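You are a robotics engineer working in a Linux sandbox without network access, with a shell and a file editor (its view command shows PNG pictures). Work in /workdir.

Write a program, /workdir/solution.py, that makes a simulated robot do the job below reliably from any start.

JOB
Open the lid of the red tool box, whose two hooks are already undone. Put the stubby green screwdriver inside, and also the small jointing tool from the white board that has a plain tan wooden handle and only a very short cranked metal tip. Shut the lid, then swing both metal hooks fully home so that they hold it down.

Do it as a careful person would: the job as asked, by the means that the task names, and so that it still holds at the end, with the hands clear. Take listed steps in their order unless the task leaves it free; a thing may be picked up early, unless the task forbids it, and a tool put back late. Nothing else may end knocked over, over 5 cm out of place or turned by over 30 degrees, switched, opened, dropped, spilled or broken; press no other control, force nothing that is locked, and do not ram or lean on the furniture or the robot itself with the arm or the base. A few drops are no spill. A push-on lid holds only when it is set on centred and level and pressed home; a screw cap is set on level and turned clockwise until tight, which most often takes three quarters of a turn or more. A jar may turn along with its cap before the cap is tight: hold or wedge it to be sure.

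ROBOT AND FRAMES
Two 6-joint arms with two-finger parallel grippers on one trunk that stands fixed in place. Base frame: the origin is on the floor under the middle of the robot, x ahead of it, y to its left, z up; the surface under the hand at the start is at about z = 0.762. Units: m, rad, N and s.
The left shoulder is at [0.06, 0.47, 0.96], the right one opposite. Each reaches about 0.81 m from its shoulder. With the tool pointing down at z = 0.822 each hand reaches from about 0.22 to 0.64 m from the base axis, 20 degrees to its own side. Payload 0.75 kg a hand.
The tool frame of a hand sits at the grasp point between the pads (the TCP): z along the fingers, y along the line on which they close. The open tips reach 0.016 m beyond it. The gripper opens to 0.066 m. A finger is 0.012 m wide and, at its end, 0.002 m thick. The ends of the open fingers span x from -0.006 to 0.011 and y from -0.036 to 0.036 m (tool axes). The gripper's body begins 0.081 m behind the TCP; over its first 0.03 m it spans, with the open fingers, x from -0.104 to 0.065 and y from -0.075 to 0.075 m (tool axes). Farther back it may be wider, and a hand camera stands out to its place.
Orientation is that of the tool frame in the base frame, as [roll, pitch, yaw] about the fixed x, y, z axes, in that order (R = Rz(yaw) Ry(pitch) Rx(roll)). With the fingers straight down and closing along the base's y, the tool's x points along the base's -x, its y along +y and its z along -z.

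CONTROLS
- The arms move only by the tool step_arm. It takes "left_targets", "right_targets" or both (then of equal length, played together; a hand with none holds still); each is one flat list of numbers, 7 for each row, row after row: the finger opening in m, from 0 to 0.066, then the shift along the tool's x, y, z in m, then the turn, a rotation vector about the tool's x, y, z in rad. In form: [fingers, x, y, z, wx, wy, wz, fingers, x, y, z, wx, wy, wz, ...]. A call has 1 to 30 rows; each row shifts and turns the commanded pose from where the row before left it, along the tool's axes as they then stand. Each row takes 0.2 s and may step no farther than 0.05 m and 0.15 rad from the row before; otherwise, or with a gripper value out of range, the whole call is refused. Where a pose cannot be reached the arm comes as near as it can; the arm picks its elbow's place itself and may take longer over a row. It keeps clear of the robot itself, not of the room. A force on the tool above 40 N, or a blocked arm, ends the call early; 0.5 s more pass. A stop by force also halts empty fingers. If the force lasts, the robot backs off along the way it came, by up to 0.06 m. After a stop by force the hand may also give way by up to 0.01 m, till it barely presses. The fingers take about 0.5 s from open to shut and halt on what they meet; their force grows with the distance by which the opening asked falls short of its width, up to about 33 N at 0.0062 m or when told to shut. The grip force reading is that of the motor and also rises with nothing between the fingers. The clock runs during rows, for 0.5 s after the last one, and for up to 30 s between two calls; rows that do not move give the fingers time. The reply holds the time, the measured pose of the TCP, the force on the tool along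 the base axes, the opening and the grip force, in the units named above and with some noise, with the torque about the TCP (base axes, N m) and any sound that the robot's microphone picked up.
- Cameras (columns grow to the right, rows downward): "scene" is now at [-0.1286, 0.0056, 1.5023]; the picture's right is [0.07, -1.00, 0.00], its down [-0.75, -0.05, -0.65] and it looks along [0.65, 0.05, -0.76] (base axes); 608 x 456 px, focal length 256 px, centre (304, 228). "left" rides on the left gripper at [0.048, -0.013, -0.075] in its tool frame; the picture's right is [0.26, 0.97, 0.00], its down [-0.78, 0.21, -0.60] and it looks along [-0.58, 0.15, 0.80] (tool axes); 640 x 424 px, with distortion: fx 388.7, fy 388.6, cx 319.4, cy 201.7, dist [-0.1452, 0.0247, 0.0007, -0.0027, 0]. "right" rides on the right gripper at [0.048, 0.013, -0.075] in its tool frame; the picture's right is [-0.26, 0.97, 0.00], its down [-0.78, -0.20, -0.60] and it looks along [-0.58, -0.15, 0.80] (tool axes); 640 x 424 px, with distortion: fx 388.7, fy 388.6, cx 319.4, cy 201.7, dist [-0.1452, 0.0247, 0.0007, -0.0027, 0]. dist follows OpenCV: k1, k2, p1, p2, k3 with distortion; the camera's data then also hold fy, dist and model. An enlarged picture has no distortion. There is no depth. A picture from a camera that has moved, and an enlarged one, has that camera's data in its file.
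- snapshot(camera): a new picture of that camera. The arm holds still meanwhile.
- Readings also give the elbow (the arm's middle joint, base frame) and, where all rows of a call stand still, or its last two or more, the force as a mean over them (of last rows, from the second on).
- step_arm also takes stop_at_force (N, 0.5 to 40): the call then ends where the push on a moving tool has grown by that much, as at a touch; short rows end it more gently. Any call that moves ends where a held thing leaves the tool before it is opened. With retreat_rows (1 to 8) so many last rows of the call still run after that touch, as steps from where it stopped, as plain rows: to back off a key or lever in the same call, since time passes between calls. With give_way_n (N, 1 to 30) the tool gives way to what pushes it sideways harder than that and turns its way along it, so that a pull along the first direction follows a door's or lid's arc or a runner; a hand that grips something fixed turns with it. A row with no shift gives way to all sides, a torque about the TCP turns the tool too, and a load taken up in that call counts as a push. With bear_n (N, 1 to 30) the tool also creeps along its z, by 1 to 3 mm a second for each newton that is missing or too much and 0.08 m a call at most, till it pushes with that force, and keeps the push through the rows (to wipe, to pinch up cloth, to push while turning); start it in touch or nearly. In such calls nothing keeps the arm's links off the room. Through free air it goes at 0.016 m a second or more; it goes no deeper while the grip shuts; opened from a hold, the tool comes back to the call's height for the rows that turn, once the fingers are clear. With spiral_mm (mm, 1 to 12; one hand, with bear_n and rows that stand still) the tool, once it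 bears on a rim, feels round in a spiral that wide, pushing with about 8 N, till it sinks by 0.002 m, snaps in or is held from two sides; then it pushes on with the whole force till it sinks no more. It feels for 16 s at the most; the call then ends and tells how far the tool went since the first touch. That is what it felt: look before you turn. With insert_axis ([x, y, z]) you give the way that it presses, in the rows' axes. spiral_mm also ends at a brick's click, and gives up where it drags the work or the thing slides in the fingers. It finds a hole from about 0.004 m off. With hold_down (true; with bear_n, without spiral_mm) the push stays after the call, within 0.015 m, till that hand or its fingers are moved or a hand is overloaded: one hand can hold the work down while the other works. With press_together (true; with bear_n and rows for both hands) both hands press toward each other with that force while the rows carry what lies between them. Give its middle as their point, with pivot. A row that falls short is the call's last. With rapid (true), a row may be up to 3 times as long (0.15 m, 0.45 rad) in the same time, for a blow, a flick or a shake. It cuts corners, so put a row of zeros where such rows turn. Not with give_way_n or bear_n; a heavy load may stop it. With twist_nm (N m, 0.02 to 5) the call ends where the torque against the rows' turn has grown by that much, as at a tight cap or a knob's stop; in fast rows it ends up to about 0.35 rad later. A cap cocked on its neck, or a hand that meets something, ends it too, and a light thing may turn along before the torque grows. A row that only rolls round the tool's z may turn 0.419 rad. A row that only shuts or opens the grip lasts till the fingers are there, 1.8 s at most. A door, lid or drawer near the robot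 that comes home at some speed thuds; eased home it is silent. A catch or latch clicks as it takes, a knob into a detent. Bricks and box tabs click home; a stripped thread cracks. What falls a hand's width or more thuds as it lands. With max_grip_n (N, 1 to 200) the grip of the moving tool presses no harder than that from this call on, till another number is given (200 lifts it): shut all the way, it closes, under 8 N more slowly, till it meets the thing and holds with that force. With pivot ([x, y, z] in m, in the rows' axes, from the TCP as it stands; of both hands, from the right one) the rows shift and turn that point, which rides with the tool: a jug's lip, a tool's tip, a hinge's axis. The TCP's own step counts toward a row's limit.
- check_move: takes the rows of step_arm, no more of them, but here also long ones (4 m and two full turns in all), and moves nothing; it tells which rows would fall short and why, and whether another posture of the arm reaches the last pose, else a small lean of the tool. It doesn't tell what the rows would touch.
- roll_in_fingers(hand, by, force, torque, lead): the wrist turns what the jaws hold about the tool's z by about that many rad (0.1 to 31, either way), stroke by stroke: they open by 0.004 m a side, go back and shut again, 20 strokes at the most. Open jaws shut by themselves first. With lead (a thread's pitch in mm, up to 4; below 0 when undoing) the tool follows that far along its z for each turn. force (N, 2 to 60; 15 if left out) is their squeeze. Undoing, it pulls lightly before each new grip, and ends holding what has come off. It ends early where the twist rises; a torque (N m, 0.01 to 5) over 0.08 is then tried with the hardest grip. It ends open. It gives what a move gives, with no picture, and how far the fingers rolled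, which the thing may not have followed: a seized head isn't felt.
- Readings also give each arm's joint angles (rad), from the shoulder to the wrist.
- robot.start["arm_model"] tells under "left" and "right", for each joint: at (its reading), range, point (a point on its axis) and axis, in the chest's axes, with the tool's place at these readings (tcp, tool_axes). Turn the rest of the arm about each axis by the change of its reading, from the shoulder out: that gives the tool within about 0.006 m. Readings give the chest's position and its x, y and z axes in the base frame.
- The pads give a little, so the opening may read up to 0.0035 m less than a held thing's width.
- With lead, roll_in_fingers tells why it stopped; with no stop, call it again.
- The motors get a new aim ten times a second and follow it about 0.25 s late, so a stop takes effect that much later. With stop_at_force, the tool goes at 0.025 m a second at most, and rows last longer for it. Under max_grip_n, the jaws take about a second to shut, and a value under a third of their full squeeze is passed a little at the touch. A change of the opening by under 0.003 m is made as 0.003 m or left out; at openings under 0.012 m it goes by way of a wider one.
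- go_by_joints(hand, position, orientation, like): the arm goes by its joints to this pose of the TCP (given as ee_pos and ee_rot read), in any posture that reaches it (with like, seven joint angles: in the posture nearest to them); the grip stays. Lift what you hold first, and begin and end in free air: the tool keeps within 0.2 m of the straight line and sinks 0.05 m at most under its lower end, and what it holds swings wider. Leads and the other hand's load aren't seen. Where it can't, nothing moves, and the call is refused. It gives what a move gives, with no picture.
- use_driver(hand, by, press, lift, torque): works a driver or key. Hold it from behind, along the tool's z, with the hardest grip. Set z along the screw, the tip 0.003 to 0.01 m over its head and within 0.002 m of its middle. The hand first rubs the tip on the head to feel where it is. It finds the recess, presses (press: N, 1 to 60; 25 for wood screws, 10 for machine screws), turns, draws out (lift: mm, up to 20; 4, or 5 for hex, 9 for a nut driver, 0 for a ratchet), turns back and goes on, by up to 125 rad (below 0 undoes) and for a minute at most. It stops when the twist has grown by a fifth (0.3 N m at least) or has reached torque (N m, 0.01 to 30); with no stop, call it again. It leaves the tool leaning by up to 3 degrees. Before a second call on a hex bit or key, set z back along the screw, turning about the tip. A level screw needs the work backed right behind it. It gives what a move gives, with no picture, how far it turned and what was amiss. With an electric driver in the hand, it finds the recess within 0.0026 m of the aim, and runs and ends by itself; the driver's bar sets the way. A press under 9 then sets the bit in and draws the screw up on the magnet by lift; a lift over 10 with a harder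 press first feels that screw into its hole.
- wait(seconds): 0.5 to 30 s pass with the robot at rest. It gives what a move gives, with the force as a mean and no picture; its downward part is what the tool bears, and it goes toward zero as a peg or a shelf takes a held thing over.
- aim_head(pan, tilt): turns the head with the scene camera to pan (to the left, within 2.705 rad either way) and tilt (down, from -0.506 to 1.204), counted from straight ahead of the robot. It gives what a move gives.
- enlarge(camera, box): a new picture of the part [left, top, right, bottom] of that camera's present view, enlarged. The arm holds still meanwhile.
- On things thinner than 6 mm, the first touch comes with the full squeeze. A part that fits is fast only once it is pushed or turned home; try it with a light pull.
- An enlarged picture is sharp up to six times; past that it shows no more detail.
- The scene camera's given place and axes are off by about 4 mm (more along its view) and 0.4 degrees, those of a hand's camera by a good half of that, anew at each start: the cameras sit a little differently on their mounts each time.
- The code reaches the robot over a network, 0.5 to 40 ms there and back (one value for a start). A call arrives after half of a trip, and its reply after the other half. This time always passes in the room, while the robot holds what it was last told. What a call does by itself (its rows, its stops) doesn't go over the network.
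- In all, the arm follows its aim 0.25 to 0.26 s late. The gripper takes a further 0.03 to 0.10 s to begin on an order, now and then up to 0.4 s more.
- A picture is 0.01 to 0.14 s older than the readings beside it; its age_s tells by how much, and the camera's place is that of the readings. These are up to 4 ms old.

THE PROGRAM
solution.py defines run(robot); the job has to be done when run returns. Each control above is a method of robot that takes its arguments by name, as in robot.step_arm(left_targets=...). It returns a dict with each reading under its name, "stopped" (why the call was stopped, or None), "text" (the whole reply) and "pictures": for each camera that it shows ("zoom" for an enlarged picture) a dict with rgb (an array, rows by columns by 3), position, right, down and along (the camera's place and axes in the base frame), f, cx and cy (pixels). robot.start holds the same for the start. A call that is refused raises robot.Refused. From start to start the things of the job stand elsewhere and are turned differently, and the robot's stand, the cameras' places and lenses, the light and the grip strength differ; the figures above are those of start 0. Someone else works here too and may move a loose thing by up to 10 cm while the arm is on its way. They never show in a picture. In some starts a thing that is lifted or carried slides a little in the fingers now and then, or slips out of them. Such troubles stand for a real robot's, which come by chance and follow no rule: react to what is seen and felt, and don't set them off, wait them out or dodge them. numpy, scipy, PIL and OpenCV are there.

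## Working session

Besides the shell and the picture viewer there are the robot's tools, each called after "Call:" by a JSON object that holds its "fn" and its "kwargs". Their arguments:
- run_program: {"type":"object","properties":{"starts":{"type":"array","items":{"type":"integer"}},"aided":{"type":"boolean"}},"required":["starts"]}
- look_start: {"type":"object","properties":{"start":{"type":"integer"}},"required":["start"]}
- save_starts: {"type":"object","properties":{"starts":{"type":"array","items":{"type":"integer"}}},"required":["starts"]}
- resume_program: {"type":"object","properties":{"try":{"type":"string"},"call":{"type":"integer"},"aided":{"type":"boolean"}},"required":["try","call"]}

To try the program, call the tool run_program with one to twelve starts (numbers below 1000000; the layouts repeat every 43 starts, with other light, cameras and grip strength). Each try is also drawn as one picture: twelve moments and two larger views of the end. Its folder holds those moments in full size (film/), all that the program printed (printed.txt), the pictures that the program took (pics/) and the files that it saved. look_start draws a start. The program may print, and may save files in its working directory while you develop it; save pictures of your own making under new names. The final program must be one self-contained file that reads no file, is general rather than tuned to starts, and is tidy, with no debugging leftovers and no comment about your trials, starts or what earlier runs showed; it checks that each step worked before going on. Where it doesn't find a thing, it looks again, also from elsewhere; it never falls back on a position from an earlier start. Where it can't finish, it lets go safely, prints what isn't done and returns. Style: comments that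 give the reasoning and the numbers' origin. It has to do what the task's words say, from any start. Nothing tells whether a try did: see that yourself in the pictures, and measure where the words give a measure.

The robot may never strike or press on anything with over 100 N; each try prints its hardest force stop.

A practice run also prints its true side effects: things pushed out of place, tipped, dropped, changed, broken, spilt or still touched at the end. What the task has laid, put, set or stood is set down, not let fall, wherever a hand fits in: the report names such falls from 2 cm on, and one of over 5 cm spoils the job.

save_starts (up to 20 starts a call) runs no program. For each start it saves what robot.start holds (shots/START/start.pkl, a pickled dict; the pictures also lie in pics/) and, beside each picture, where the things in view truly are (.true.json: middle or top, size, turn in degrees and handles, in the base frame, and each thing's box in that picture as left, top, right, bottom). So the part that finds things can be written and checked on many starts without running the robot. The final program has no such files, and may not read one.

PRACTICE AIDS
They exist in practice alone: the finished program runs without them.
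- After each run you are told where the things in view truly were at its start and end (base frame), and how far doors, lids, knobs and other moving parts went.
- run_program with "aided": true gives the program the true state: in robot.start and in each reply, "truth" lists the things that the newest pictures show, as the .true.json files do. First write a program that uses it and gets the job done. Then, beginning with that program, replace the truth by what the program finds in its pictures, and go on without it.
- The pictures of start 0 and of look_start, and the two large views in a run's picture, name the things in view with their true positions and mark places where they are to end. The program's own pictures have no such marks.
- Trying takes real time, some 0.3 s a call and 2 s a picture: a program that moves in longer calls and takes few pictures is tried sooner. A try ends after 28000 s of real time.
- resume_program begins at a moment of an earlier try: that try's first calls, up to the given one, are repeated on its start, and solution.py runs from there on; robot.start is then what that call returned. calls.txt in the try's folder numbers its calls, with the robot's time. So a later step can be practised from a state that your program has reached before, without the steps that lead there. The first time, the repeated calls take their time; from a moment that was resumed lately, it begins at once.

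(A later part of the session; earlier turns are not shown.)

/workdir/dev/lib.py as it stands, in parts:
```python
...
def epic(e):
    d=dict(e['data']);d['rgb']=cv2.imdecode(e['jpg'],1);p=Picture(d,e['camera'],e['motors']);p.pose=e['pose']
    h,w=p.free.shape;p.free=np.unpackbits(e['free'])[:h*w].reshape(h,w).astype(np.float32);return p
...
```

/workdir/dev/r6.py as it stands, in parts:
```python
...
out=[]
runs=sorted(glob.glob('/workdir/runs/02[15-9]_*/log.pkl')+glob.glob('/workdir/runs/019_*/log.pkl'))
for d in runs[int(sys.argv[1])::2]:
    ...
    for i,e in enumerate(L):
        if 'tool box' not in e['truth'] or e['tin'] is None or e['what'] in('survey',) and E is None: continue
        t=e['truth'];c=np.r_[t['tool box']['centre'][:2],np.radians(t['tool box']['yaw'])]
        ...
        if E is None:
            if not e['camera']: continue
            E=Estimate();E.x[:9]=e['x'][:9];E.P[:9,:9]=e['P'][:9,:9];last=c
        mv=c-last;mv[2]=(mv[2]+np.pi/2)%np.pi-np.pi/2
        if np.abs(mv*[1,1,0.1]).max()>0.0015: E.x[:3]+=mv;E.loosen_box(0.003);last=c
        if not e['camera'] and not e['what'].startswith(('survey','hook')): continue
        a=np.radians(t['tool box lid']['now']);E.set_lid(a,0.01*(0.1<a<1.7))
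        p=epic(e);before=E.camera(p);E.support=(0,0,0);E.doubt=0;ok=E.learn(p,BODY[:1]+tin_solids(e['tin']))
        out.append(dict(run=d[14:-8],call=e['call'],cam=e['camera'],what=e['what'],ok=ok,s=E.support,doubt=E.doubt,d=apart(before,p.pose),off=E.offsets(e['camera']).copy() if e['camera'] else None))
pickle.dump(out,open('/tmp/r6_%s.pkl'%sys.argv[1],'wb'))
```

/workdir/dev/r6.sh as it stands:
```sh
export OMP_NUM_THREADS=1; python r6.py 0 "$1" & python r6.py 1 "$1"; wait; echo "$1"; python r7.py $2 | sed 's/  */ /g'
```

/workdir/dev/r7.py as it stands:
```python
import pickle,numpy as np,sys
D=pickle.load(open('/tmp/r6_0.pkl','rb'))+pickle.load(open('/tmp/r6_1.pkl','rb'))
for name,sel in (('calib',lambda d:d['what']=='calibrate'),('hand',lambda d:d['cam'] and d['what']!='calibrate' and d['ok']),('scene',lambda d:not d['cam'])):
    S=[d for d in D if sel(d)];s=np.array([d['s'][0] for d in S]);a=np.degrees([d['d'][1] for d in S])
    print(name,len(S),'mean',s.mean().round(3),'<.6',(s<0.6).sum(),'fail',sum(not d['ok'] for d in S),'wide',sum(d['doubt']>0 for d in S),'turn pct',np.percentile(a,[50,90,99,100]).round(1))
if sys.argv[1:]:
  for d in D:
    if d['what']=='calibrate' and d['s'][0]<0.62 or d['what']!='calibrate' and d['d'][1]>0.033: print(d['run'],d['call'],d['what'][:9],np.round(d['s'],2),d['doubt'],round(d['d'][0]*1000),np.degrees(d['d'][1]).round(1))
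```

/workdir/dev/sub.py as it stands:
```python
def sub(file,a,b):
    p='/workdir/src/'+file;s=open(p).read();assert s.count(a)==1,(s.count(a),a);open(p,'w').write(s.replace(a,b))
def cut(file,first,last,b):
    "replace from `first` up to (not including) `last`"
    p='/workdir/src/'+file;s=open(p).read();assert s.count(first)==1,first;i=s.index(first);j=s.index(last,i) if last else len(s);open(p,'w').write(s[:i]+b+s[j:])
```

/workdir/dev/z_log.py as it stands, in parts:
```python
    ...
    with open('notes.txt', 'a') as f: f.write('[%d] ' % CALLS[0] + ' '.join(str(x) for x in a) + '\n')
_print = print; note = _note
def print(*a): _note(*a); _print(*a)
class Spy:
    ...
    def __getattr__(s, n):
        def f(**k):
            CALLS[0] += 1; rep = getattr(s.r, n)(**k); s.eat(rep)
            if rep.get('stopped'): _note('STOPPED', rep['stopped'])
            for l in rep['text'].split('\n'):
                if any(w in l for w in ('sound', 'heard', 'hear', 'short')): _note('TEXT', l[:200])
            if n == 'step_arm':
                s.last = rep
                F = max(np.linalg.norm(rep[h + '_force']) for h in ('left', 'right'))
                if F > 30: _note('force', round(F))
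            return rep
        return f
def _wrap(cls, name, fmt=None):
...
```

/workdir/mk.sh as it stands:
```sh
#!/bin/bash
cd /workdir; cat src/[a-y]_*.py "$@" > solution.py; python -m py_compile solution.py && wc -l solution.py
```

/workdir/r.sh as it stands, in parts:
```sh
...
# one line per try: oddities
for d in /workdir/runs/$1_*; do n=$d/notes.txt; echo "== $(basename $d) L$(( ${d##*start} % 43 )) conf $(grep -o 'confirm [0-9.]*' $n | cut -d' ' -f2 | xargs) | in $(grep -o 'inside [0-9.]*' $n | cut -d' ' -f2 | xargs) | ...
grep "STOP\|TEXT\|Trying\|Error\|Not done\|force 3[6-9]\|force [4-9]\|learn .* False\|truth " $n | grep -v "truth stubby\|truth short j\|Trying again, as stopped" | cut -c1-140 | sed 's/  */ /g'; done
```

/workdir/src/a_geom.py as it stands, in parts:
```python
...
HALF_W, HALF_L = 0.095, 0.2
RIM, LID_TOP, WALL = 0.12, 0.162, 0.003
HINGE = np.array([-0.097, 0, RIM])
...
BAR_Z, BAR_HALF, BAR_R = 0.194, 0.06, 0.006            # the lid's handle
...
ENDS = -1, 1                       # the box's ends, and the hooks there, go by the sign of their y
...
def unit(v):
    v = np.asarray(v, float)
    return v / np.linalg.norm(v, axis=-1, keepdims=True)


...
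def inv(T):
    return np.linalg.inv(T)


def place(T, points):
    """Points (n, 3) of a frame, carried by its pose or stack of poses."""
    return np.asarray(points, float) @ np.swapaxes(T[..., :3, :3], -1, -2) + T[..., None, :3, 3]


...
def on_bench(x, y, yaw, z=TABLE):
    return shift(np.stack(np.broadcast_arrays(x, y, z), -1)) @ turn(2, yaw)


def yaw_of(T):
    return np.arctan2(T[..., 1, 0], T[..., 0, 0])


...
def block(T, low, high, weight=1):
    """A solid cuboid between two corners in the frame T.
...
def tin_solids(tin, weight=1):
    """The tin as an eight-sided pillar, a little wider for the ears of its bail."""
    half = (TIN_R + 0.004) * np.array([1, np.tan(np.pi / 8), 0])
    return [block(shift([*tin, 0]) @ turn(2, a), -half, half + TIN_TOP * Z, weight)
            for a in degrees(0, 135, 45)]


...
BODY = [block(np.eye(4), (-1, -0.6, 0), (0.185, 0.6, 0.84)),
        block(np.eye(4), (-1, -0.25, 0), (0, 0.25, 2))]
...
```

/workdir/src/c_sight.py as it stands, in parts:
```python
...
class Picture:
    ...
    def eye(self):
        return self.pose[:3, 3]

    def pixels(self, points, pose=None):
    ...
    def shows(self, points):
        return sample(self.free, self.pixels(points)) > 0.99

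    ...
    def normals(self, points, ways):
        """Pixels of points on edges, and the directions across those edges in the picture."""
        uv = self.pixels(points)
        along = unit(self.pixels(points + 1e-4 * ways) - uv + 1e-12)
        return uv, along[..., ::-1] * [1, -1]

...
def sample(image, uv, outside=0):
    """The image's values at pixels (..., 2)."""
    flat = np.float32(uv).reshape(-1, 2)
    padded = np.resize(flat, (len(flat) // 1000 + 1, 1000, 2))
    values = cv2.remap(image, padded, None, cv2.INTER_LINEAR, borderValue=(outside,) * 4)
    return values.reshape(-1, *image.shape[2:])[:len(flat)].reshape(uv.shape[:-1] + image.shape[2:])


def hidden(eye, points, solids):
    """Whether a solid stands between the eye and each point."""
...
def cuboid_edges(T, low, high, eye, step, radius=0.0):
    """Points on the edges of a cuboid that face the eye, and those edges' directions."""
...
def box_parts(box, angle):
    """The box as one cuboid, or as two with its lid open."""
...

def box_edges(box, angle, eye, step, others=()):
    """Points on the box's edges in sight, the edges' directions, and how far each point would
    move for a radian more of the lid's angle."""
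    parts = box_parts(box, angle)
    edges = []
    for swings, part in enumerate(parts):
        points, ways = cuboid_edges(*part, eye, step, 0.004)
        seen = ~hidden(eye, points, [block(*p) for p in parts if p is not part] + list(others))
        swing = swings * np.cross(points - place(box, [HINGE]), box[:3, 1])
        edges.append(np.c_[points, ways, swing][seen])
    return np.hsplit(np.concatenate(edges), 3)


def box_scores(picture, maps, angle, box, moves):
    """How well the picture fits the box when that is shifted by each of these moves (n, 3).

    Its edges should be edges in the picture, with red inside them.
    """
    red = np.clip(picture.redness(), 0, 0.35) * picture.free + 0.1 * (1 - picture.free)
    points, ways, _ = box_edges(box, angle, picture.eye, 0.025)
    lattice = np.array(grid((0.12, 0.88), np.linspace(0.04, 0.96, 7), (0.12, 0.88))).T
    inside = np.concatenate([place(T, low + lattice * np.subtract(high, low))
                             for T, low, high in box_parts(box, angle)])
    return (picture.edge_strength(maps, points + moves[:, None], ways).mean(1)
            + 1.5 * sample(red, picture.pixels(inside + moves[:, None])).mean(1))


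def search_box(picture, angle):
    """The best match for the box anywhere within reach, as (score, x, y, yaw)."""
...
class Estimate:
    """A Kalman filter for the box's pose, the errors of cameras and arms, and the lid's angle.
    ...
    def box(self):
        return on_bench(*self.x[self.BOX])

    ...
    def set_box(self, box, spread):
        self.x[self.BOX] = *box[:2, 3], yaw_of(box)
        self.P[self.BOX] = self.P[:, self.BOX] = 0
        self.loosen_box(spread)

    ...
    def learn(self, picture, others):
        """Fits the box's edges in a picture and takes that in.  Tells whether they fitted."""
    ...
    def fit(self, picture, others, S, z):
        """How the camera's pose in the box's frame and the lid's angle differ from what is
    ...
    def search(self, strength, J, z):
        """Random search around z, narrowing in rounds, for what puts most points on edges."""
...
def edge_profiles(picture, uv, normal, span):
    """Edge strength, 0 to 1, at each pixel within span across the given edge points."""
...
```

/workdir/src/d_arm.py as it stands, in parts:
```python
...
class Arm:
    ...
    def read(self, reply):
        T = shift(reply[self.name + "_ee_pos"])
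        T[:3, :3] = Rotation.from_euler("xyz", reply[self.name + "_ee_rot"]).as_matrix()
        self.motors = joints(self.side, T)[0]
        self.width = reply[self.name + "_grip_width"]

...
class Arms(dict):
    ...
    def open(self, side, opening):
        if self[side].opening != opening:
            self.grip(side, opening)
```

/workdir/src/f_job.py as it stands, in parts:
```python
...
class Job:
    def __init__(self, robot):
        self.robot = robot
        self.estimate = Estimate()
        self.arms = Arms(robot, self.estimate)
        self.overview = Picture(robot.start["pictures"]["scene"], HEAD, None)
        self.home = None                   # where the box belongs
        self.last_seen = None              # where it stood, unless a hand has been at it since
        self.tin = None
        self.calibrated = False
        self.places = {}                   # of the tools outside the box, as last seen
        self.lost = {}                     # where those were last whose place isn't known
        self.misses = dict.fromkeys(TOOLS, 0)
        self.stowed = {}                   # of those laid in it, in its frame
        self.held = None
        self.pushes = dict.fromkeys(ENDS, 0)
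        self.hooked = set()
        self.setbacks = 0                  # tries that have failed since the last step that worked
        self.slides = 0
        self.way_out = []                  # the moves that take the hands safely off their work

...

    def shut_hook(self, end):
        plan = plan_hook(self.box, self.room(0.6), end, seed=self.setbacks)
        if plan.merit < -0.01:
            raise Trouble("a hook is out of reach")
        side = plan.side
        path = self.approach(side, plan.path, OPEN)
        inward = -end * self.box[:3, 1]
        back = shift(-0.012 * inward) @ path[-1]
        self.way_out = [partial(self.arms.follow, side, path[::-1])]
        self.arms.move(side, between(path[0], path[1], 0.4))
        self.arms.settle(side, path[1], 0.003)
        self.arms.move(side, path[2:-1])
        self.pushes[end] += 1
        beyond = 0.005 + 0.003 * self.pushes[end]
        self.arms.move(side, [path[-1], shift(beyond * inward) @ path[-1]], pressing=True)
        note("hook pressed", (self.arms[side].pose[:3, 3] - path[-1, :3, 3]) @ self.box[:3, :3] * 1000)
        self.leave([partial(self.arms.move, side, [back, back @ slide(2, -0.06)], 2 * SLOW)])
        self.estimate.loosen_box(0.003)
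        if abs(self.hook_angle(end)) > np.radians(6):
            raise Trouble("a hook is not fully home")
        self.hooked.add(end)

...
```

View /workdir/view/a.png

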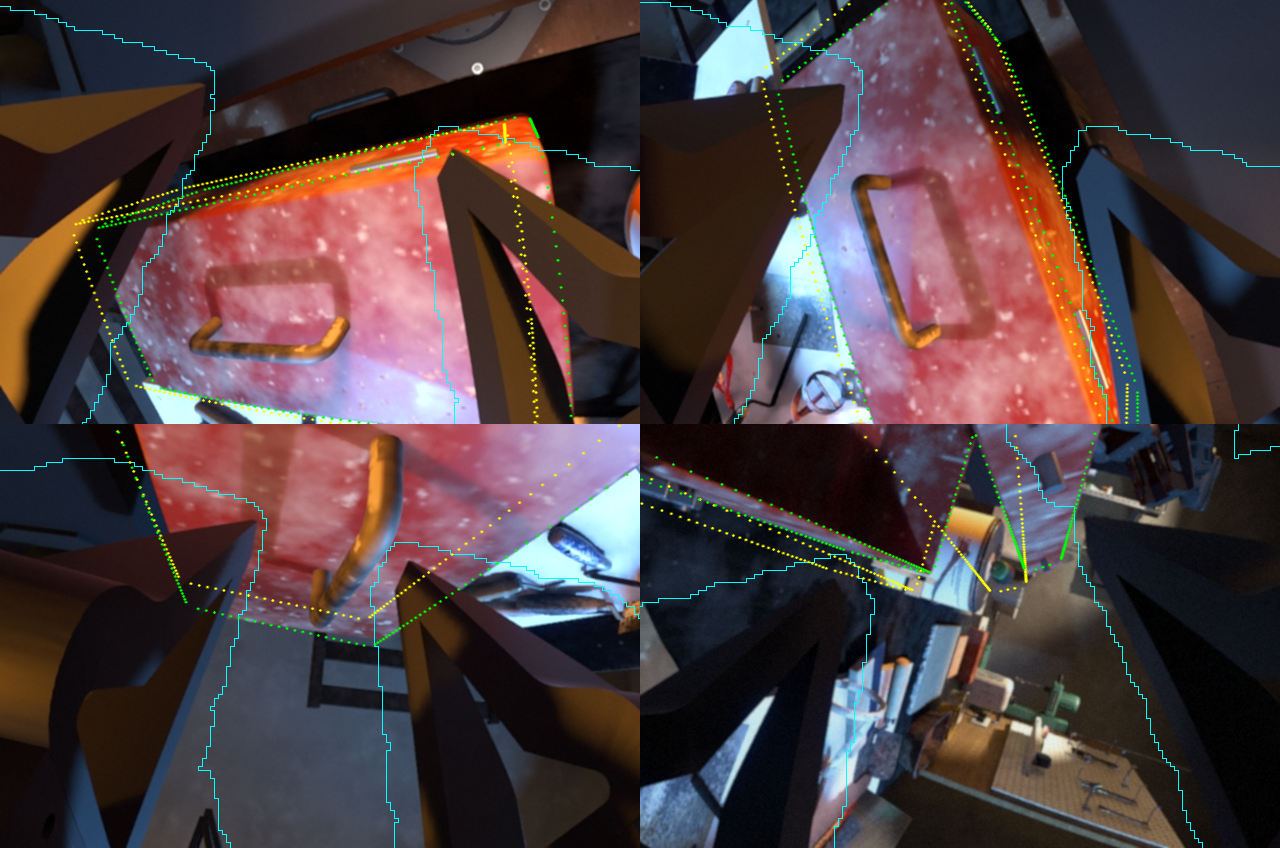

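```bash
cd /workdir/dev; cat > r8.py <<'E'
from lib import *
import re
def rod(a,b,r,eye,n=12):
    a,b=np.array(a,float),np.array(b,float);s=r*unit(np.cross(b-a,a-eye));P=np.linspace(a,b,n)
    return np.r_[P+s,P-s],np.tile(unit(b-a),(2*n,1)),np.r_[[s/r]*n,[-s/r]*n]
acc={};tiles=[]
for d in sorted(glob.glob('/workdir/runs/02[6-8]_*/log.pkl')):
    L=pickle.load(open(d,'rb'));notes=open(d.replace('log.pkl','notes.txt')).read()
    for e in L:
        if e['lid']!=0 or e['tin'] is None: continue
        m=re.search(r'\[%d\]   learn \S+ True \[\s*([\d.]+)'%e['call'],notes)
        if not m or float(m[1])<0.8: continue
        p=epic(e);B=e['box'];eye=place(inv(B),[p.eye])[0];C={}
        C['bar']=rod((0,-.04,BAR_Z),(0,.04,BAR_Z),BAR_R,eye)
        for s in(-1,1):
            C['post%d'%s]=rod((0,s*BAR_HALF,.168),(0,s*BAR_HALF,.184),BAR_R,eye,5)
            if eye[0]*s>0.13: C['seam%d'%s]=(np.linspace((s*HALF_W,-.06,RIM),(s*HALF_W,.06,RIM),12),np.tile(Y,(12,1)),np.tile(Z,(12,1)))
            if eye[1]*s>0.23: C['seamend']=(np.linspace((-.08,s*HALF_L,RIM),(.08,s*HALF_L,RIM),12),np.tile(X,(12,1)),np.tile(Z,(12,1)))
        for k,(P,W,N) in C.items():
            ok=p.shows(place(B,P))
            if ok.sum()<4: continue
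            prof=[]
            for o in np.arange(-4,5)*0.001:
                uv,n=p.normals(place(B,(P+o*N)[ok]),W[ok]@B[:3,:3].T);prof.append(edge_profiles(p,uv,n,0)[:,0].mean())
            acc.setdefault((k,'hand' if e['camera'] else 'scene'),[]).append(prof)
        if not e['camera'] and B[0,0]>0 and len(tiles)<6 and p.focal[0]>900:
            A,Zs=np.meshgrid(np.arange(-.2,.2,.0004),np.arange(.15,.09,-.0004));tiles.append(sample(p.rgb,p.pixels(place(B,np.c_[0*A.ravel()-.097,A.ravel(),Zs.ravel()]))).reshape(*A.shape,3))
        if e['camera'] and len(tiles)<10 and abs(eye[0])>0.12 and e['what']=='calibrate':
            A,Zs=np.meshgrid(np.arange(-.2,.2,.0004),np.arange(.21,.15,-.0004));tiles.append(sample(p.rgb,p.pixels(place(B,np.c_[0*A.ravel(),A.ravel(),Zs.ravel()]))).reshape(*A.shape,3))
for k in sorted(acc): print(k,len(acc[k]),np.mean(acc[k],0).round(2))
cv2.imwrite('/workdir/view/a.png',np.vstack(tiles[:7])[...,::-1])
E
OMP_NUM_THREADS=1 python r8.py
```

```text
('bar', 'hand') 45 [0.51 0.55 0.58 0.58 0.54 0.46 0.37 0.29 0.24]
('bar', 'scene') 139 [0.6  0.69 0.74 0.75 0.77 0.71 0.5  0.25 0.15]
('post-1', 'hand') 33 [0.47 0.5  0.54 0.58 0.56 0.51 0.42 0.33 0.26]
('post-1', 'scene') 141 [0.5  0.59 0.7  0.79 0.81 0.74 0.56 0.34 0.2 ]
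('post1', 'hand') 39 [0.47 0.49 0.55 0.56 0.54 0.48 0.39 0.31 0.26]
('post1', 'scene') 137 [0.52 0.6  0.68 0.75 0.78 0.71 0.55 0.36 0.24]
('seam-1', 'hand') 11 [0.4  0.43 0.45 0.47 0.48 0.47 0.44 0.4  0.37]
('seam-1', 'scene') 52 [0.4  0.41 0.42 0.46 0.48 0.47 0.43 0.38 0.34]
('seam1', 'hand') 20 [0.35 0.36 0.37 0.4  0.45 0.46 0.44 0.4  0.35]
('seam1', 'scene') 94 [0.4  0.44 0.47 0.47 0.45 0.41 0.35 0.3  0.29]
('seamend', 'hand') 3 [0.23 0.32 0.4  0.47 0.6  0.64 0.57 0.61 0.57]
('seamend', 'scene') 19 [0.45 0.47 0.5  0.52 0.53 0.53 0.51 0.49 0.46]
```

View /workdir/view/a.png

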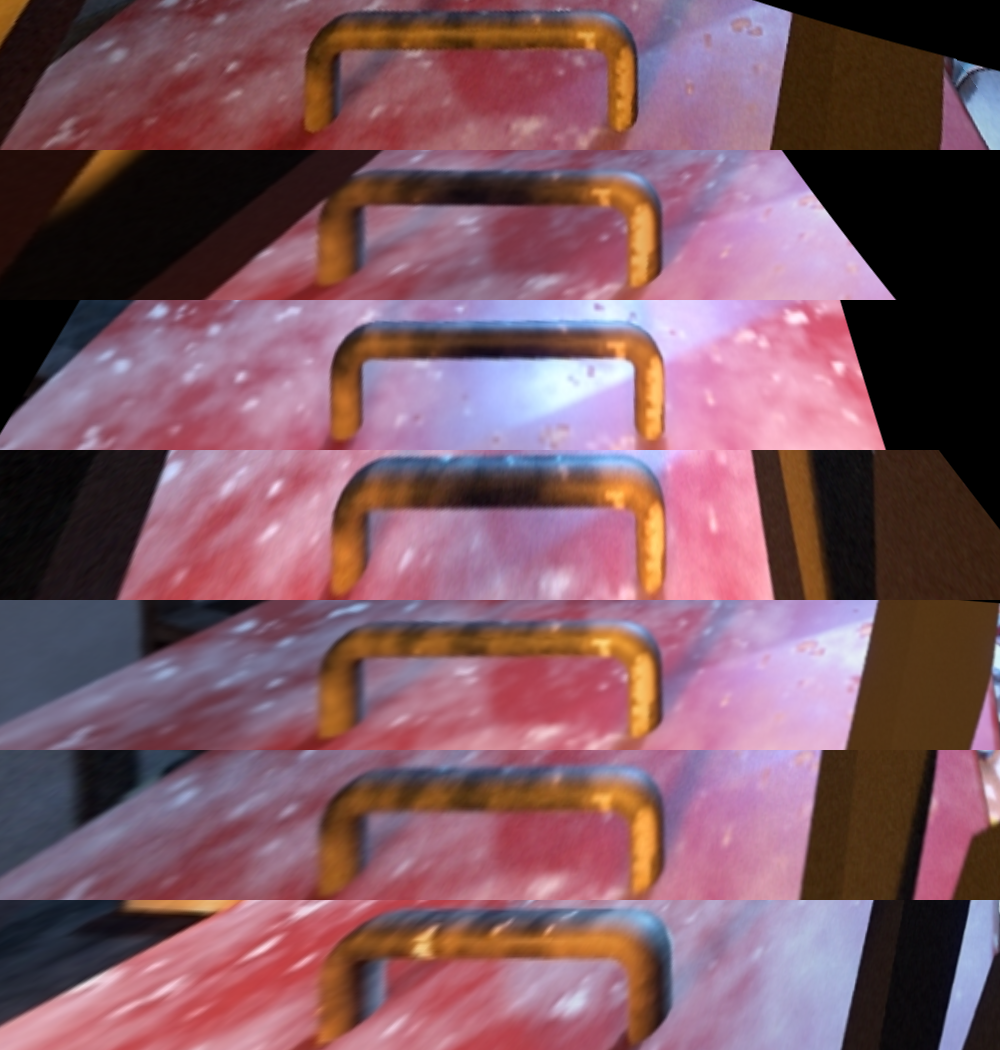

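```bash
cd /workdir/dev; python - <<'E'
from sub import *
cut('c_sight.py','def box_edges(','def box_scores(','''def handle_edges(lid, eye, step):
    """Points on the outline of the handle's straight parts, and its directions there."""
    rods = [[(0, y, BAR_Z) for y in (-0.046, 0.046)],
            *([(0, end * BAR_HALF, z) for z in (0.167, 0.181)] for end in ENDS)]
    edges = []
    for a, b in place(lid, rods):
        axis = np.linspace(a, b, 2 + int(np.linalg.norm(b - a) / step))
        aside = 0.0056 * unit(np.cross(b - a, a - eye))
        edges += [np.c_[axis + s * aside, 0 * axis + unit(b - a)] for s in (-1, 1)]
    return np.hsplit(np.concatenate(edges), 2)


def box_edges(box, angle, eye, step, others=()):
    """The box's edges in sight: points, directions, and each point's way as the lid opens."""
    parts = box_parts(box, angle)
    outlines = [cuboid_edges(*part, eye, step, 0.004) for part in parts]
    edges = []
    for index, (points, ways) in enumerate([*outlines, handle_edges(parts[-1][0], eye, step)]):
        solids = [block(*part) for other, part in enumerate(parts) if other != index]
        swing = (index > 0) * np.cross(points - place(box, [HINGE]), box[:3, 1])
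        edges.append(np.c_[points, ways, swing][~hidden(eye, points, [*solids, *others])])
    return np.hsplit(np.concatenate(edges), 3)


''')
E
sed -i 's/02\[15-9\]_/02[5-8]_/; s/+glob.glob(.\/workdir\/runs\/019_\*\/log.pkl.))/)/' r6.py; grep -n "runs=" r6.py
python - <<'E'
s=open('/workdir/dev/r6.py').read()
s=s.replace("or e['tin'] is None or e['what'] in('survey',) and E is None: continue",": continue\n        e['tin']=L[-1]['tin']")
s=s.replace("""            if not e['camera']: continue
            E=Estimate();E.x[:9]=e['x'][:9];E.P[:9,:9]=e['P'][:9,:9];last=c
""","""            E=Estimate();p=epic(e);_,x,y,yaw=search_box(p,0);yaw+=np.pi*(np.cos(yaw-yaw_of(L[-1]['box']))<0);E.set_box(on_bench(x,y,yaw),0.01);last=c
            if p.focal[0]<500 and L[1]['data']['f']<700: continue
""")
s=s.replace("if not e['camera'] and not e['what'].startswith(('survey','hook')): continue","if not e['camera'] and i>1 and (not e['what'].startswith(('survey','hook')) or e['data']['f']<500): continue")
s=s.replace("doubt=E.doubt,","doubt=0,err=(E.x[:2]-c[:2])*1000,")
open('/workdir/dev/r6.py','w').write(s)
s=open('/workdir/dev/r7.py').read()
s+='''
R={}
for d in D:
    if d['what']=='calibrate': R[d['run']]=d['err']
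e=np.array(list(R.values()));print('box err after calib: mean',e.mean(0).round(1),'rms',np.sqrt((e**2).mean(0)).round(1),'max',np.abs(e).max(0).round(1),[(k[-3:],v.round().tolist()) for k,v in R.items() if np.abs(v).max()>6])
'''
open('/workdir/dev/r7.py','w').write(s)
E
time bash r6.sh "pass" v; bash r6.sh "handle_edges=lambda l,e,s:(np.zeros((0,3)),np.zeros((0,3)))"
```

```text
6:runs=sorted(glob.glob('/workdir/runs/02[5-8]_*/log.pkl'))
pass
calib 96 mean 0.745 <.6 2 fail 0 wide 0 turn pct [1.2 4.4 7. 7. ]
hand 442 mean 0.725 <.6 89 fail 0 wide 0 turn pct [0.3 0.9 1.7 2.2]
scene 299 mean 0.79 <.6 18 fail 0 wide 0 turn pct [0. 0.2 0.4 0.6]
027_start179 12 calibrate [ 0.58 352. 2.38] 0 4 3.8
027_start179 15 calibrate [ 0.58 317. 2.63] 0 9 2.2
027_start182 28 find join [ 0.75 32. 1.29] 0 6 2.1
026_start150 234 find join [ 0.49 79. 1.18] 0 5 2.2
box err after calib: mean [ 3.3 -1.1] rms [4.8 3.6] max [11.3 8.6] [('139', [5.0, -9.0]), ('173', [6.0, 1.0]), ('175', [11.0, 6.0]), ('173', [6.0, -1.0]), ('175', [11.0, 6.0]), ('t43', [6.0, -3.0])]
handle_edges=lambda l,e,s:(np.zeros((0,3)),np.zeros((0,3)))
calib 96 mean 0.778 <.6 4 fail 0 wide 0 turn pct [1.6 4.3 6.6 6.6]
hand 441 mean 0.75 <.6 84 fail 0 wide 0 turn pct [0.4 1. 2.2 5.6]
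scene 299 mean 0.805 <.6 16 fail 0 wide 0 turn pct [0. 0.1 0.5 0.6]
box err after calib: mean [ 0.8 -0.5] rms [4.7 3.4] max [13.8 6.6] [('175', [9.0, 6.0]), ('173', [-14.0, -1.0]), ('175', [7.0, 7.0]), ('135', [6.0, -2.0]), ('184', [2.0, -7.0])]
real	3m9.655s
user	5m55.737s
sys	0m2.407s
```

```bash
cd /workdir/dev; cat > r9.py <<'E'
from lib import *
import lib,re
src=open('/workdir/src/c_sight.py').read().replace('0.0056 *','RB *').replace('step, 0.004)','step, RR)');lib.RB=0.0056;lib.RR=0.004;exec(src,lib.__dict__)
P=[]
for d in sorted(glob.glob('/workdir/runs/02[6-8]_*/log.pkl')):
    L=pickle.load(open(d,'rb'))
    for e in L:
        if e['tin'] is None or not(e['what']=='calibrate' or e['what'].startswith(('take','shut_hook'))and e['lid']==0 or e['call'] in(16,17,18) and e['data']['f']>550) : continue
        E=lib.Estimate();n=len(e['x']);E.x[:n]=e['x'];E.P[:n,:n]=e['P'];p=epic(e);p.__class__=lib.Picture;o=BODY[:1]+tin_solids(e['tin'])
        if E.learn(p,o) and E.support[0]>0.6 and E.support[1]>120: E.search=lambda s,J,z:z;P.append((E,p,o))
print(len(P))
S=np.diag([0.01]*3+[0.03]*3+[1e-4])**2
def total():
    r=[E.fit(p,o,S,np.zeros(7)) for E,p,o in P];return np.mean([x[0]/x[1][1] if x else 0 for x in r])
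for rnd in range(2):
  for k,st in (('BAR_Z',.001),('RB',.0004),('BAR_HALF',.0007),('LID_TOP',.001),('HALF_W',.0007),('HALF_L',.001),('RR',.0015)):
    v=getattr(lib,k);r=[]
    for m in range(-2,3): setattr(lib,k,v+m*st);r.append(total())
    setattr(lib,k,v+(np.argmax(r)-2)*st);print(k,round(v,4),np.round(r,3),round(getattr(lib,k),4),flush=True)
E
OMP_NUM_THREADS=1 python r9.py; python - <<'E'
import json,glob
t=json.load(open(glob.glob('/workdir/shots/1/pics/*scene*.true.json')[0]))
for x in (t if isinstance(t,list) else t.get('things',t)):
    if 'tool box' in x['name']: print({k:v for k,v in x.items() if k!='box'})
E
```

```text
144
BAR_Z 0.194 [0.332 0.343 0.354 0.355 0.351] 0.195
RB 0.0056 [0.331 0.337 0.355 0.375 0.347] 0.006
BAR_HALF 0.06 [0.367 0.371 0.375 0.376 0.371] 0.0607
LID_TOP 0.162 [0.342 0.358 0.376 0.377 0.355] 0.163
HALF_W 0.095 [0.358 0.371 0.377 0.362 0.341] 0.095
HALF_L 0.2 [0.352 0.365 0.377 0.375 0.363] 0.2
RR 0.004 [0.34  0.36  0.377 0.378 0.372] 0.0055
BAR_Z 0.195 [0.347 0.364 0.378 0.371 0.358] 0.195
RB 0.006 [0.342 0.36  0.378 0.346 0.331] 0.006
BAR_HALF 0.0607 [0.374 0.379 0.378 0.371 0.368] 0.06
LID_TOP 0.163 [0.349 0.367 0.379 0.364 0.346] 0.163
HALF_W 0.095 [0.355 0.371 0.379 0.37  0.354] 0.095
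HALF_L 0.2 [0.359 0.374 0.379 0.37  0.36 ] 0.2
RR 0.0055 [0.355 0.373 0.379 0.376 0.367] 0.0055
{'name': 'tool box lid', 'centre': [0.354, -0.129, 0.915], 'handles': [[0.354, -0.129, 0.956]], 'moves': 'turns', 'axis': [-0.01, -1.0, 0.0], 'pivot': [0.257, -0.128, 0.882], 'now': -0.0, 'shut_open': [0.0, 105.0]}
{'name': 'tool box', 'centre': [0.354, -0.129, 0.822], 'size': [0.4, 0.19, 0.12], 'yaw': 90.0, 'tilt': 0, 'foot_top_z': [0.762, 0.882]}
{'name': 'right tool box hook', 'centre': [0.459, 0.013, 0.869], 'handles': [[0.469, 0.029, 0.879]], 'moves': 'turns', 'axis': [-1.0, 0.01, 0.0], 'pivot': [0.456, -0.02, 0.854], 'now': 50.3, 'shut_open': [0.0, 80.0]}
{'name': 'left tool box hook', 'centre': [0.457, -0.272, 0.869], 'handles': [[0.467, -0.289, 0.879]], 'moves': 'turns', 'axis': [1.0, -0.01, 0.0], 'pivot': [0.454, -0.24, 0.854], 'now': 50.3, 'shut_open': [0.0, 80.0]}
```

```bash
cd /workdir/dev; python - <<'E'
from sub import *
sub('c_sight.py','aside = 0.0056 * unit','aside = BAR_R * unit')
sub('c_sight.py','cuboid_edges(*part, eye, step, 0.004)','cuboid_edges(*part, eye, step, 0.005)')
s=open('z_log.py').read()
s=s.replace("""            if n == 'step_arm':
                s.last = rep
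""","""            if n == 'step_arm':
                s.last = rep
                if WHAT[0].startswith(('open_lid', 'shut_', 'take_', 'slide')) and 'tool box' in TRUTH:
                    t = TRUTH['tool box']; hs = [h for h in ('left', 'right') if h + '_targets' in k]
                    with open('trace.txt', 'a') as f: print_(CALLS[0], WHAT[0], len(k[hs[0] + '_targets']) // 7, hs[0][0], np.round(np.array(rep[hs[0] + '_ee_pos']) * 1000, 1), 'box', np.round(np.array(t['centre']) * 1000).astype(int), t['yaw'], 'lid', TRUTH['tool box lid']['now'], [v['now'] for n_, v in TRUTH.items() if 'hook' in n_ and 'now' in v], file=f)
""").replace("_print = print; note = _note","_print = print_ = print; note = _note")
open('z_log.py','w').write(s)
E
cd ..; ./mk.sh dev/z_log.py
```

```text
2066 solution.py
```

Call:
{"fn": "run_program", "kwargs": {"starts": [173,174,189,190,191,194,196,199], "aided": true}}

```text
start 173: the program ran to its end; ended at 420 s after 173 calls; force stops 0; side effects: none; picture: runs/029_start173/film.png
truly, at the start (base frame, m): tool box lid middle [0.354, -0.129, 0.915], turned to -0.0 degrees (shut 0.0, open 105.0); stubby screwdriver middle [0.38, 0.21, 0.939], turned -90.0 degrees; tool box middle [0.354, -0.129, 0.822], turned 90.0 degrees; short jointer middle [0.674, -0.433, 0.792], turned 67.0 degrees; left tool box hook middle [0.457, -0.272, 0.869], turned to 50.3 degrees (shut 0.0, open 80.0); lid middle [0.38, 0.21, 0.921], turned -90.0 degrees; emulsion tin middle [0.38, 0.21, 0.84], turned -90.0 degrees; tan rag middle [0.563, -0.213, 0.765], its own corners [[0.588, -0.122, 0.769], [0.509, -0.244, 0.763], [0.59, -0.302, 0.767], [0.51, -0.182, 0.763]], 62% lying open
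truly, at the end (base frame, m): tool box lid middle [0.343, -0.127, 0.915], turned to -0.0 degrees (shut 0.0, open 105.0); tool box middle [0.343, -0.127, 0.822], turned 91.0 degrees; right tool box hook middle [0.446, -0.007, 0.889], turned to 0.0 degrees (shut 0.0, open 80.0); left tool box hook middle [0.449, -0.245, 0.889], turned to 0.0 degrees (shut 0.0, open 80.0); lid middle [0.38, 0.21, 0.921], turned -90.0 degrees
truly, parts that move: tool box lid turns from 0 (shut) to 105 (open) degrees: -0 at the start, -0 to 105 on the way, -0 at the end; left tool box hook turns from 0 (shut) to 80 (open) degrees: 50.3 at the start, -0 to 52.8 on the way, 0 at the end; safety drawer slides from 0 (shut) to 330 (open) mm: 0 at the start, 0 to 0 on the way, 0 at the end; right tool box hook turns from 0 (shut) to 80 (open) degrees: 50.3 at the start, -0 to 52.2 on the way, 0 at the end
Both tools are in the box; the lid is shut and both hooks are home.

start 174: the program ran to its end; ended at 395 s after 146 calls; force stops 0; side effects: none; picture: runs/029_start174/film.png
truly, at the start (base frame, m): tool box lid middle [0.448, 0.042, 0.916], turned to -0.0 degrees (shut 0.0, open 105.0); stubby screwdriver middle [0.38, 0.41, 0.939], turned -90.0 degrees; tool box middle [0.449, 0.042, 0.822], turned -89.0 degrees; short jointer middle [0.674, -0.233, 0.792], turned 67.0 degrees; right tool box hook middle [0.347, -0.103, 0.869], turned to 50.2 degrees (shut 0.0, open 80.0); left tool box hook middle [0.341, 0.183, 0.869], turned to 50.9 degrees (shut 0.0, open 80.0); lid middle [0.38, 0.41, 0.921], turned -90.0 degrees; emulsion tin middle [0.38, 0.41, 0.84], turned -90.0 degrees
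truly, at the end (base frame, m): tool box lid middle [0.453, 0.039, 0.916], turned to -0.0 degrees (shut 0.0, open 105.0); tool box middle [0.454, 0.039, 0.822], turned -89.0 degrees; right tool box hook middle [0.352, -0.082, 0.889], turned to 0.0 degrees (shut 0.0, open 80.0); left tool box hook middle [0.347, 0.156, 0.889], turned to 0.0 degrees (shut 0.0, open 80.0); lid middle [0.38, 0.41, 0.921], turned -90.0 degrees; emulsion tin middle [0.38, 0.41, 0.84], turned -90.0 degrees
truly, parts that move: tool box lid turns from 0 (shut) to 105 (open) degrees: -0 at the start, -0 to 105 on the way, -0 at the end; right tool box hook turns from 0 (shut) to 80 (open) degrees: 50.2 at the start, -0 to 51.9 on the way, 0 at the end; left tool box hook turns from 0 (shut) to 80 (open) degrees: 50.9 at the start, -0 to 52.5 on the way, 0 at the end
Both tools are in the box; the lid is shut and both hooks are home.

start 189: the program ran to its end; ended at 405 s after 156 calls; force stops 0; side effects: none; picture: runs/029_start189/film.png
truly, at the start (base frame, m): tool box lid middle [0.387, -0.084, 0.915], turned to -0.0 degrees (shut 0.0, open 105.0); stubby screwdriver middle [0.38, 0.31, 0.939], turned -90.0 degrees; tool box middle [0.387, -0.084, 0.822], turned -98.0 degrees; short jointer middle [0.674, -0.333, 0.792], turned 67.0 degrees; right tool box hook middle [0.264, -0.211, 0.869], turned to 50.3 degrees (shut 0.0, open 80.0); left tool box hook middle [0.303, 0.072, 0.869], turned to 50.3 degrees (shut 0.0, open 80.0); lid middle [0.38, 0.31, 0.921], turned -90.0 degrees; emulsion tin middle [0.38, 0.31, 0.84], turned -90.0 degrees
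truly, at the end (base frame, m): tool box lid middle [0.401, -0.081, 0.915], turned to -0.0 degrees (shut 0.0, open 105.0); tool box middle [0.402, -0.081, 0.822], turned -97.0 degrees; right tool box hook middle [0.283, -0.185, 0.889], turned to 0.0 degrees (shut 0.0, open 80.0); left tool box hook middle [0.313, 0.051, 0.889], turned to 0.0 degrees (shut 0.0, open 80.0); lid middle [0.38, 0.31, 0.921], turned -90.0 degrees; emulsion tin middle [0.38, 0.31, 0.84], turned -90.0 degrees
truly, parts that move: tool box lid turns from 0 (shut) to 105 (open) degrees: -0 at the start, -0 to 105 on the way, -0 at the end; right tool box hook turns from 0 (shut) to 80 (open) degrees: 50.3 at the start, -0 to 51.9 on the way, 0 at the end; left tool box hook turns from 0 (shut) to 80 (open) degrees: 50.3 at the start, -0 to 51.8 on the way, 0 at the end; safety drawer slides from 0 (shut) to 330 (open) mm: 0 at the start, 0 to 0 on the way, 0 at the end
Both tools are in the box; the lid is shut and both hooks are home.

start 190: the program ran to its end; ended at 394 s after 150 calls; force stops 0; side effects: none; picture: runs/029_start190/film.png
truly, at the start (base frame, m): tool box lid middle [0.435, -0.023, 0.915], turned to -0.0 degrees (shut 0.0, open 105.0); stubby screwdriver middle [0.38, 0.31, 0.939], turned -90.0 degrees; tool box middle [0.436, -0.023, 0.822], turned -88.0 degrees; short jointer middle [0.674, -0.333, 0.792], turned 67.0 degrees; right tool box hook middle [0.337, -0.17, 0.87], turned to 50.0 degrees (shut 0.0, open 80.0); left tool box hook middle [0.326, 0.115, 0.869], turned to 50.9 degrees (shut 0.0, open 80.0); lid middle [0.38, 0.31, 0.921], turned -90.0 degrees; emulsion tin middle [0.38, 0.31, 0.84], turned -90.0 degrees
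truly, at the end (base frame, m): tool box lid middle [0.44, -0.026, 0.915], turned to -0.0 degrees (shut 0.0, open 105.0); tool box middle [0.44, -0.026, 0.822], turned -87.0 degrees; right tool box hook middle [0.341, -0.15, 0.889], turned to 0.0 degrees (shut 0.0, open 80.0); left tool box hook middle [0.33, 0.088, 0.889], turned to 0.0 degrees (shut 0.0, open 80.0); lid middle [0.38, 0.31, 0.921], turned -90.0 degrees; emulsion tin middle [0.38, 0.31, 0.84], turned -90.0 degrees
truly, parts that move: tool box lid turns from 0 (shut) to 105 (open) degrees: -0 at the start, -0 to 105 on the way, -0 at the end; right tool box hook turns from 0 (shut) to 80 (open) degrees: 50 at the start, -0 to 51.7 on the way, 0 at the end; left tool box hook turns from 0 (shut) to 80 (open) degrees: 50.9 at the start, -0 to 52.4 on the way, 0 at the end; safety drawer slides from 0 (shut) to 330 (open) mm: 0 at the start, 0 to 0 on the way, 0 at the end
Both tools are in the box; the lid is shut and both hooks are home.

start 191: the program ran to its end; ended at 420 s after 168 calls; force stops 0; side effects: none; picture: runs/029_start191/film.png
truly, at the start (base frame, m): tool box lid middle [0.373, -0.114, 0.915], turned to -0.0 degrees (shut 0.0, open 105.0); stubby screwdriver middle [0.38, 0.31, 0.939], turned -90.0 degrees; tool box middle [0.373, -0.114, 0.822], turned -96.0 degrees; short jointer middle [0.674, -0.333, 0.792], turned 67.0 degrees; right tool box hook middle [0.254, -0.245, 0.869], turned to 50.3 degrees (shut 0.0, open 80.0); left tool box hook middle [0.285, 0.039, 0.869], turned to 50.3 degrees (shut 0.0, open 80.0); lid middle [0.38, 0.31, 0.921], turned -90.0 degrees; emulsion tin middle [0.38, 0.31, 0.84], turned -90.0 degrees
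truly, at the end (base frame, m): tool box lid middle [0.387, -0.114, 0.915], turned to -0.0 degrees (shut 0.0, open 105.0); tool box middle [0.388, -0.114, 0.822], turned -97.0 degrees; right tool box hook middle [0.269, -0.219, 0.889], turned to 0.0 degrees (shut 0.0, open 80.0); left tool box hook middle [0.299, 0.017, 0.889], turned to 0.0 degrees (shut 0.0, open 80.0); lid middle [0.38, 0.31, 0.921], turned -90.0 degrees; emulsion tin middle [0.38, 0.31, 0.84], turned -90.0 degrees
truly, parts that move: tool box lid turns from 0 (shut) to 105 (open) degrees: -0 at the start, -0 to 105 on the way, -0 at the end; right tool box hook turns from 0 (shut) to 80 (open) degrees: 50.3 at the start, -0 to 51.8 on the way, 0 at the end; left tool box hook turns from 0 (shut) to 80 (open) degrees: 50.3 at the start, -0 to 51.7 on the way, 0 at the end; safety drawer slides from 0 (shut) to 330 (open) mm: 0 at the start, 0 to 0 on the way, 0 at the end
Both tools are in the box; the lid is shut and both hooks are home.

start 194: the program ran to its end; ended at 354 s after 136 calls; force stops 0; side effects: none; picture: runs/029_start194/film.png
truly, at the start (base frame, m): tool box lid middle [0.365, -0.04, 0.915], turned to -0.0 degrees (shut 0.0, open 105.0); stubby screwdriver middle [0.38, 0.31, 0.939], turned -90.0 degrees; tool box middle [0.365, -0.04, 0.822], turned -109.0 degrees; short jointer middle [0.674, -0.333, 0.792], turned 67.0 degrees; right tool box hook middle [0.22, -0.141, 0.869], turned to 50.3 degrees (shut 0.0, open 80.0); left tool box hook middle [0.313, 0.129, 0.869], turned to 50.3 degrees (shut 0.0, open 80.0); lid middle [0.38, 0.31, 0.921], turned -90.0 degrees; emulsion tin middle [0.38, 0.31, 0.84], turned -90.0 degrees
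truly, at the end (base frame, m): tool box lid middle [0.366, -0.044, 0.915], turned to -0.0 degrees (shut 0.0, open 105.0); tool box middle [0.366, -0.044, 0.822], turned -109.0 degrees; right tool box hook middle [0.228, -0.122, 0.889], turned to 0.0 degrees (shut 0.0, open 80.0); left tool box hook middle [0.307, 0.103, 0.889], turned to 0.0 degrees (shut 0.0, open 80.0); lid middle [0.38, 0.31, 0.921], turned -90.0 degrees; emulsion tin middle [0.38, 0.31, 0.84], turned -90.0 degrees
truly, parts that move: tool box lid turns from 0 (shut) to 105 (open) degrees: -0 at the start, -0 to 105 on the way, -0 at the end; right tool box hook turns from 0 (shut) to 80 (open) degrees: 50.3 at the start, -0 to 51 on the way, 0 at the end; left tool box hook turns from 0 (shut) to 80 (open) degrees: 50.3 at the start, -0 to 50.9 on the way, 0 at the end; safety drawer slides from 0 (shut) to 330 (open) mm: 0 at the start, 0 to 0 on the way, 0 at the end
Both tools are in the box; the lid is shut and both hooks are home.

start 196: the program ran to its end; ended at 381 s after 147 calls; force stops 0; side effects: none; picture: runs/029_start196/film.png
truly, at the start (base frame, m): tool box lid middle [0.41, -0.056, 0.916], turned to -0.0 degrees (shut 0.0, open 105.0); stubby screwdriver middle [0.38, 0.26, 0.939], turned -90.0 degrees; tool box middle [0.411, -0.056, 0.823], turned -73.0 degrees; short jointer middle [0.674, -0.383, 0.792], turned 67.0 degrees; right tool box hook middle [0.353, -0.223, 0.869], turned to 50.0 degrees (shut 0.0, open 80.0); left tool box hook middle [0.268, 0.049, 0.869], turned to 50.4 degrees (shut 0.0, open 80.0); lid middle [0.38, 0.26, 0.921], turned -90.0 degrees; emulsion tin middle [0.38, 0.26, 0.84], turned -90.0 degrees
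truly, at the end (base frame, m): tool box lid middle [0.413, -0.06, 0.916], turned to -0.0 degrees (shut 0.0, open 105.0); tool box middle [0.413, -0.06, 0.822], turned -73.0 degrees; right tool box hook middle [0.349, -0.204, 0.89], turned to 0.0 degrees (shut 0.0, open 80.0); left tool box hook middle [0.278, 0.023, 0.889], turned to 0.0 degrees (shut 0.0, open 80.0); lid middle [0.38, 0.26, 0.921], turned -90.0 degrees
truly, parts that move: tool box lid turns from 0 (shut) to 105 (open) degrees: -0 at the start, -0 to 105 on the way, -0 at the end; right tool box hook turns from 0 (shut) to 80 (open) degrees: 50 at the start, -0 to 51.7 on the way, 0 at the end; left tool box hook turns from 0 (shut) to 80 (open) degrees: 50.4 at the start, -0 to 51.9 on the way, 0 at the end; safety drawer slides from 0 (shut) to 330 (open) mm: 0 at the start, 0 to 0 on the way, 0 at the end
Both tools are in the box; the lid is shut and both hooks are home.

start 199: the program ran to its end; ended at 391 s after 154 calls; force stops 0; side effects: none; picture: runs/029_start199/film.png
truly, at the start (base frame, m): tool box lid middle [0.406, -0.111, 0.915], turned to -0.0 degrees (shut 0.0, open 105.0); stubby screwdriver middle [0.38, 0.26, 0.939], turned -90.0 degrees; tool box middle [0.406, -0.111, 0.822], turned -79.0 degrees; short jointer middle [0.674, -0.383, 0.792], turned 67.0 degrees; right tool box hook middle [0.331, -0.272, 0.869], turned to 50.3 degrees (shut 0.0, open 80.0); left tool box hook middle [0.276, 0.009, 0.869], turned to 51.1 degrees (shut 0.0, open 80.0); lid middle [0.38, 0.26, 0.921], turned -90.0 degrees; emulsion tin middle [0.38, 0.26, 0.84], turned -90.0 degrees
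truly, at the end (base frame, m): tool box lid middle [0.41, -0.11, 0.915], turned to -0.0 degrees (shut 0.0, open 105.0); tool box middle [0.41, -0.11, 0.822], turned -78.0 degrees; right tool box hook middle [0.332, -0.247, 0.889], turned to 0.0 degrees (shut 0.0, open 80.0); left tool box hook middle [0.284, -0.014, 0.889], turned to 0.0 degrees (shut 0.0, open 80.0); lid middle [0.38, 0.26, 0.921], turned -90.0 degrees
truly, parts that move: tool box lid turns from 0 (shut) to 105 (open) degrees: -0 at the start, -0 to 105 on the way, -0 at the end; right tool box hook turns from 0 (shut) to 80 (open) degrees: 50.3 at the start, -0 to 52.1 on the way, 0 at the end; left tool box hook turns from 0 (shut) to 80 (open) degrees: 51.1 at the start, -0 to 52.7 on the way, 0 at the end; safety drawer slides from 0 (shut) to 330 (open) mm: 0 at the start, 0 to 0 on the way, 0 at the end
Both tools are in the box; the lid is shut and both hooks are home.
```

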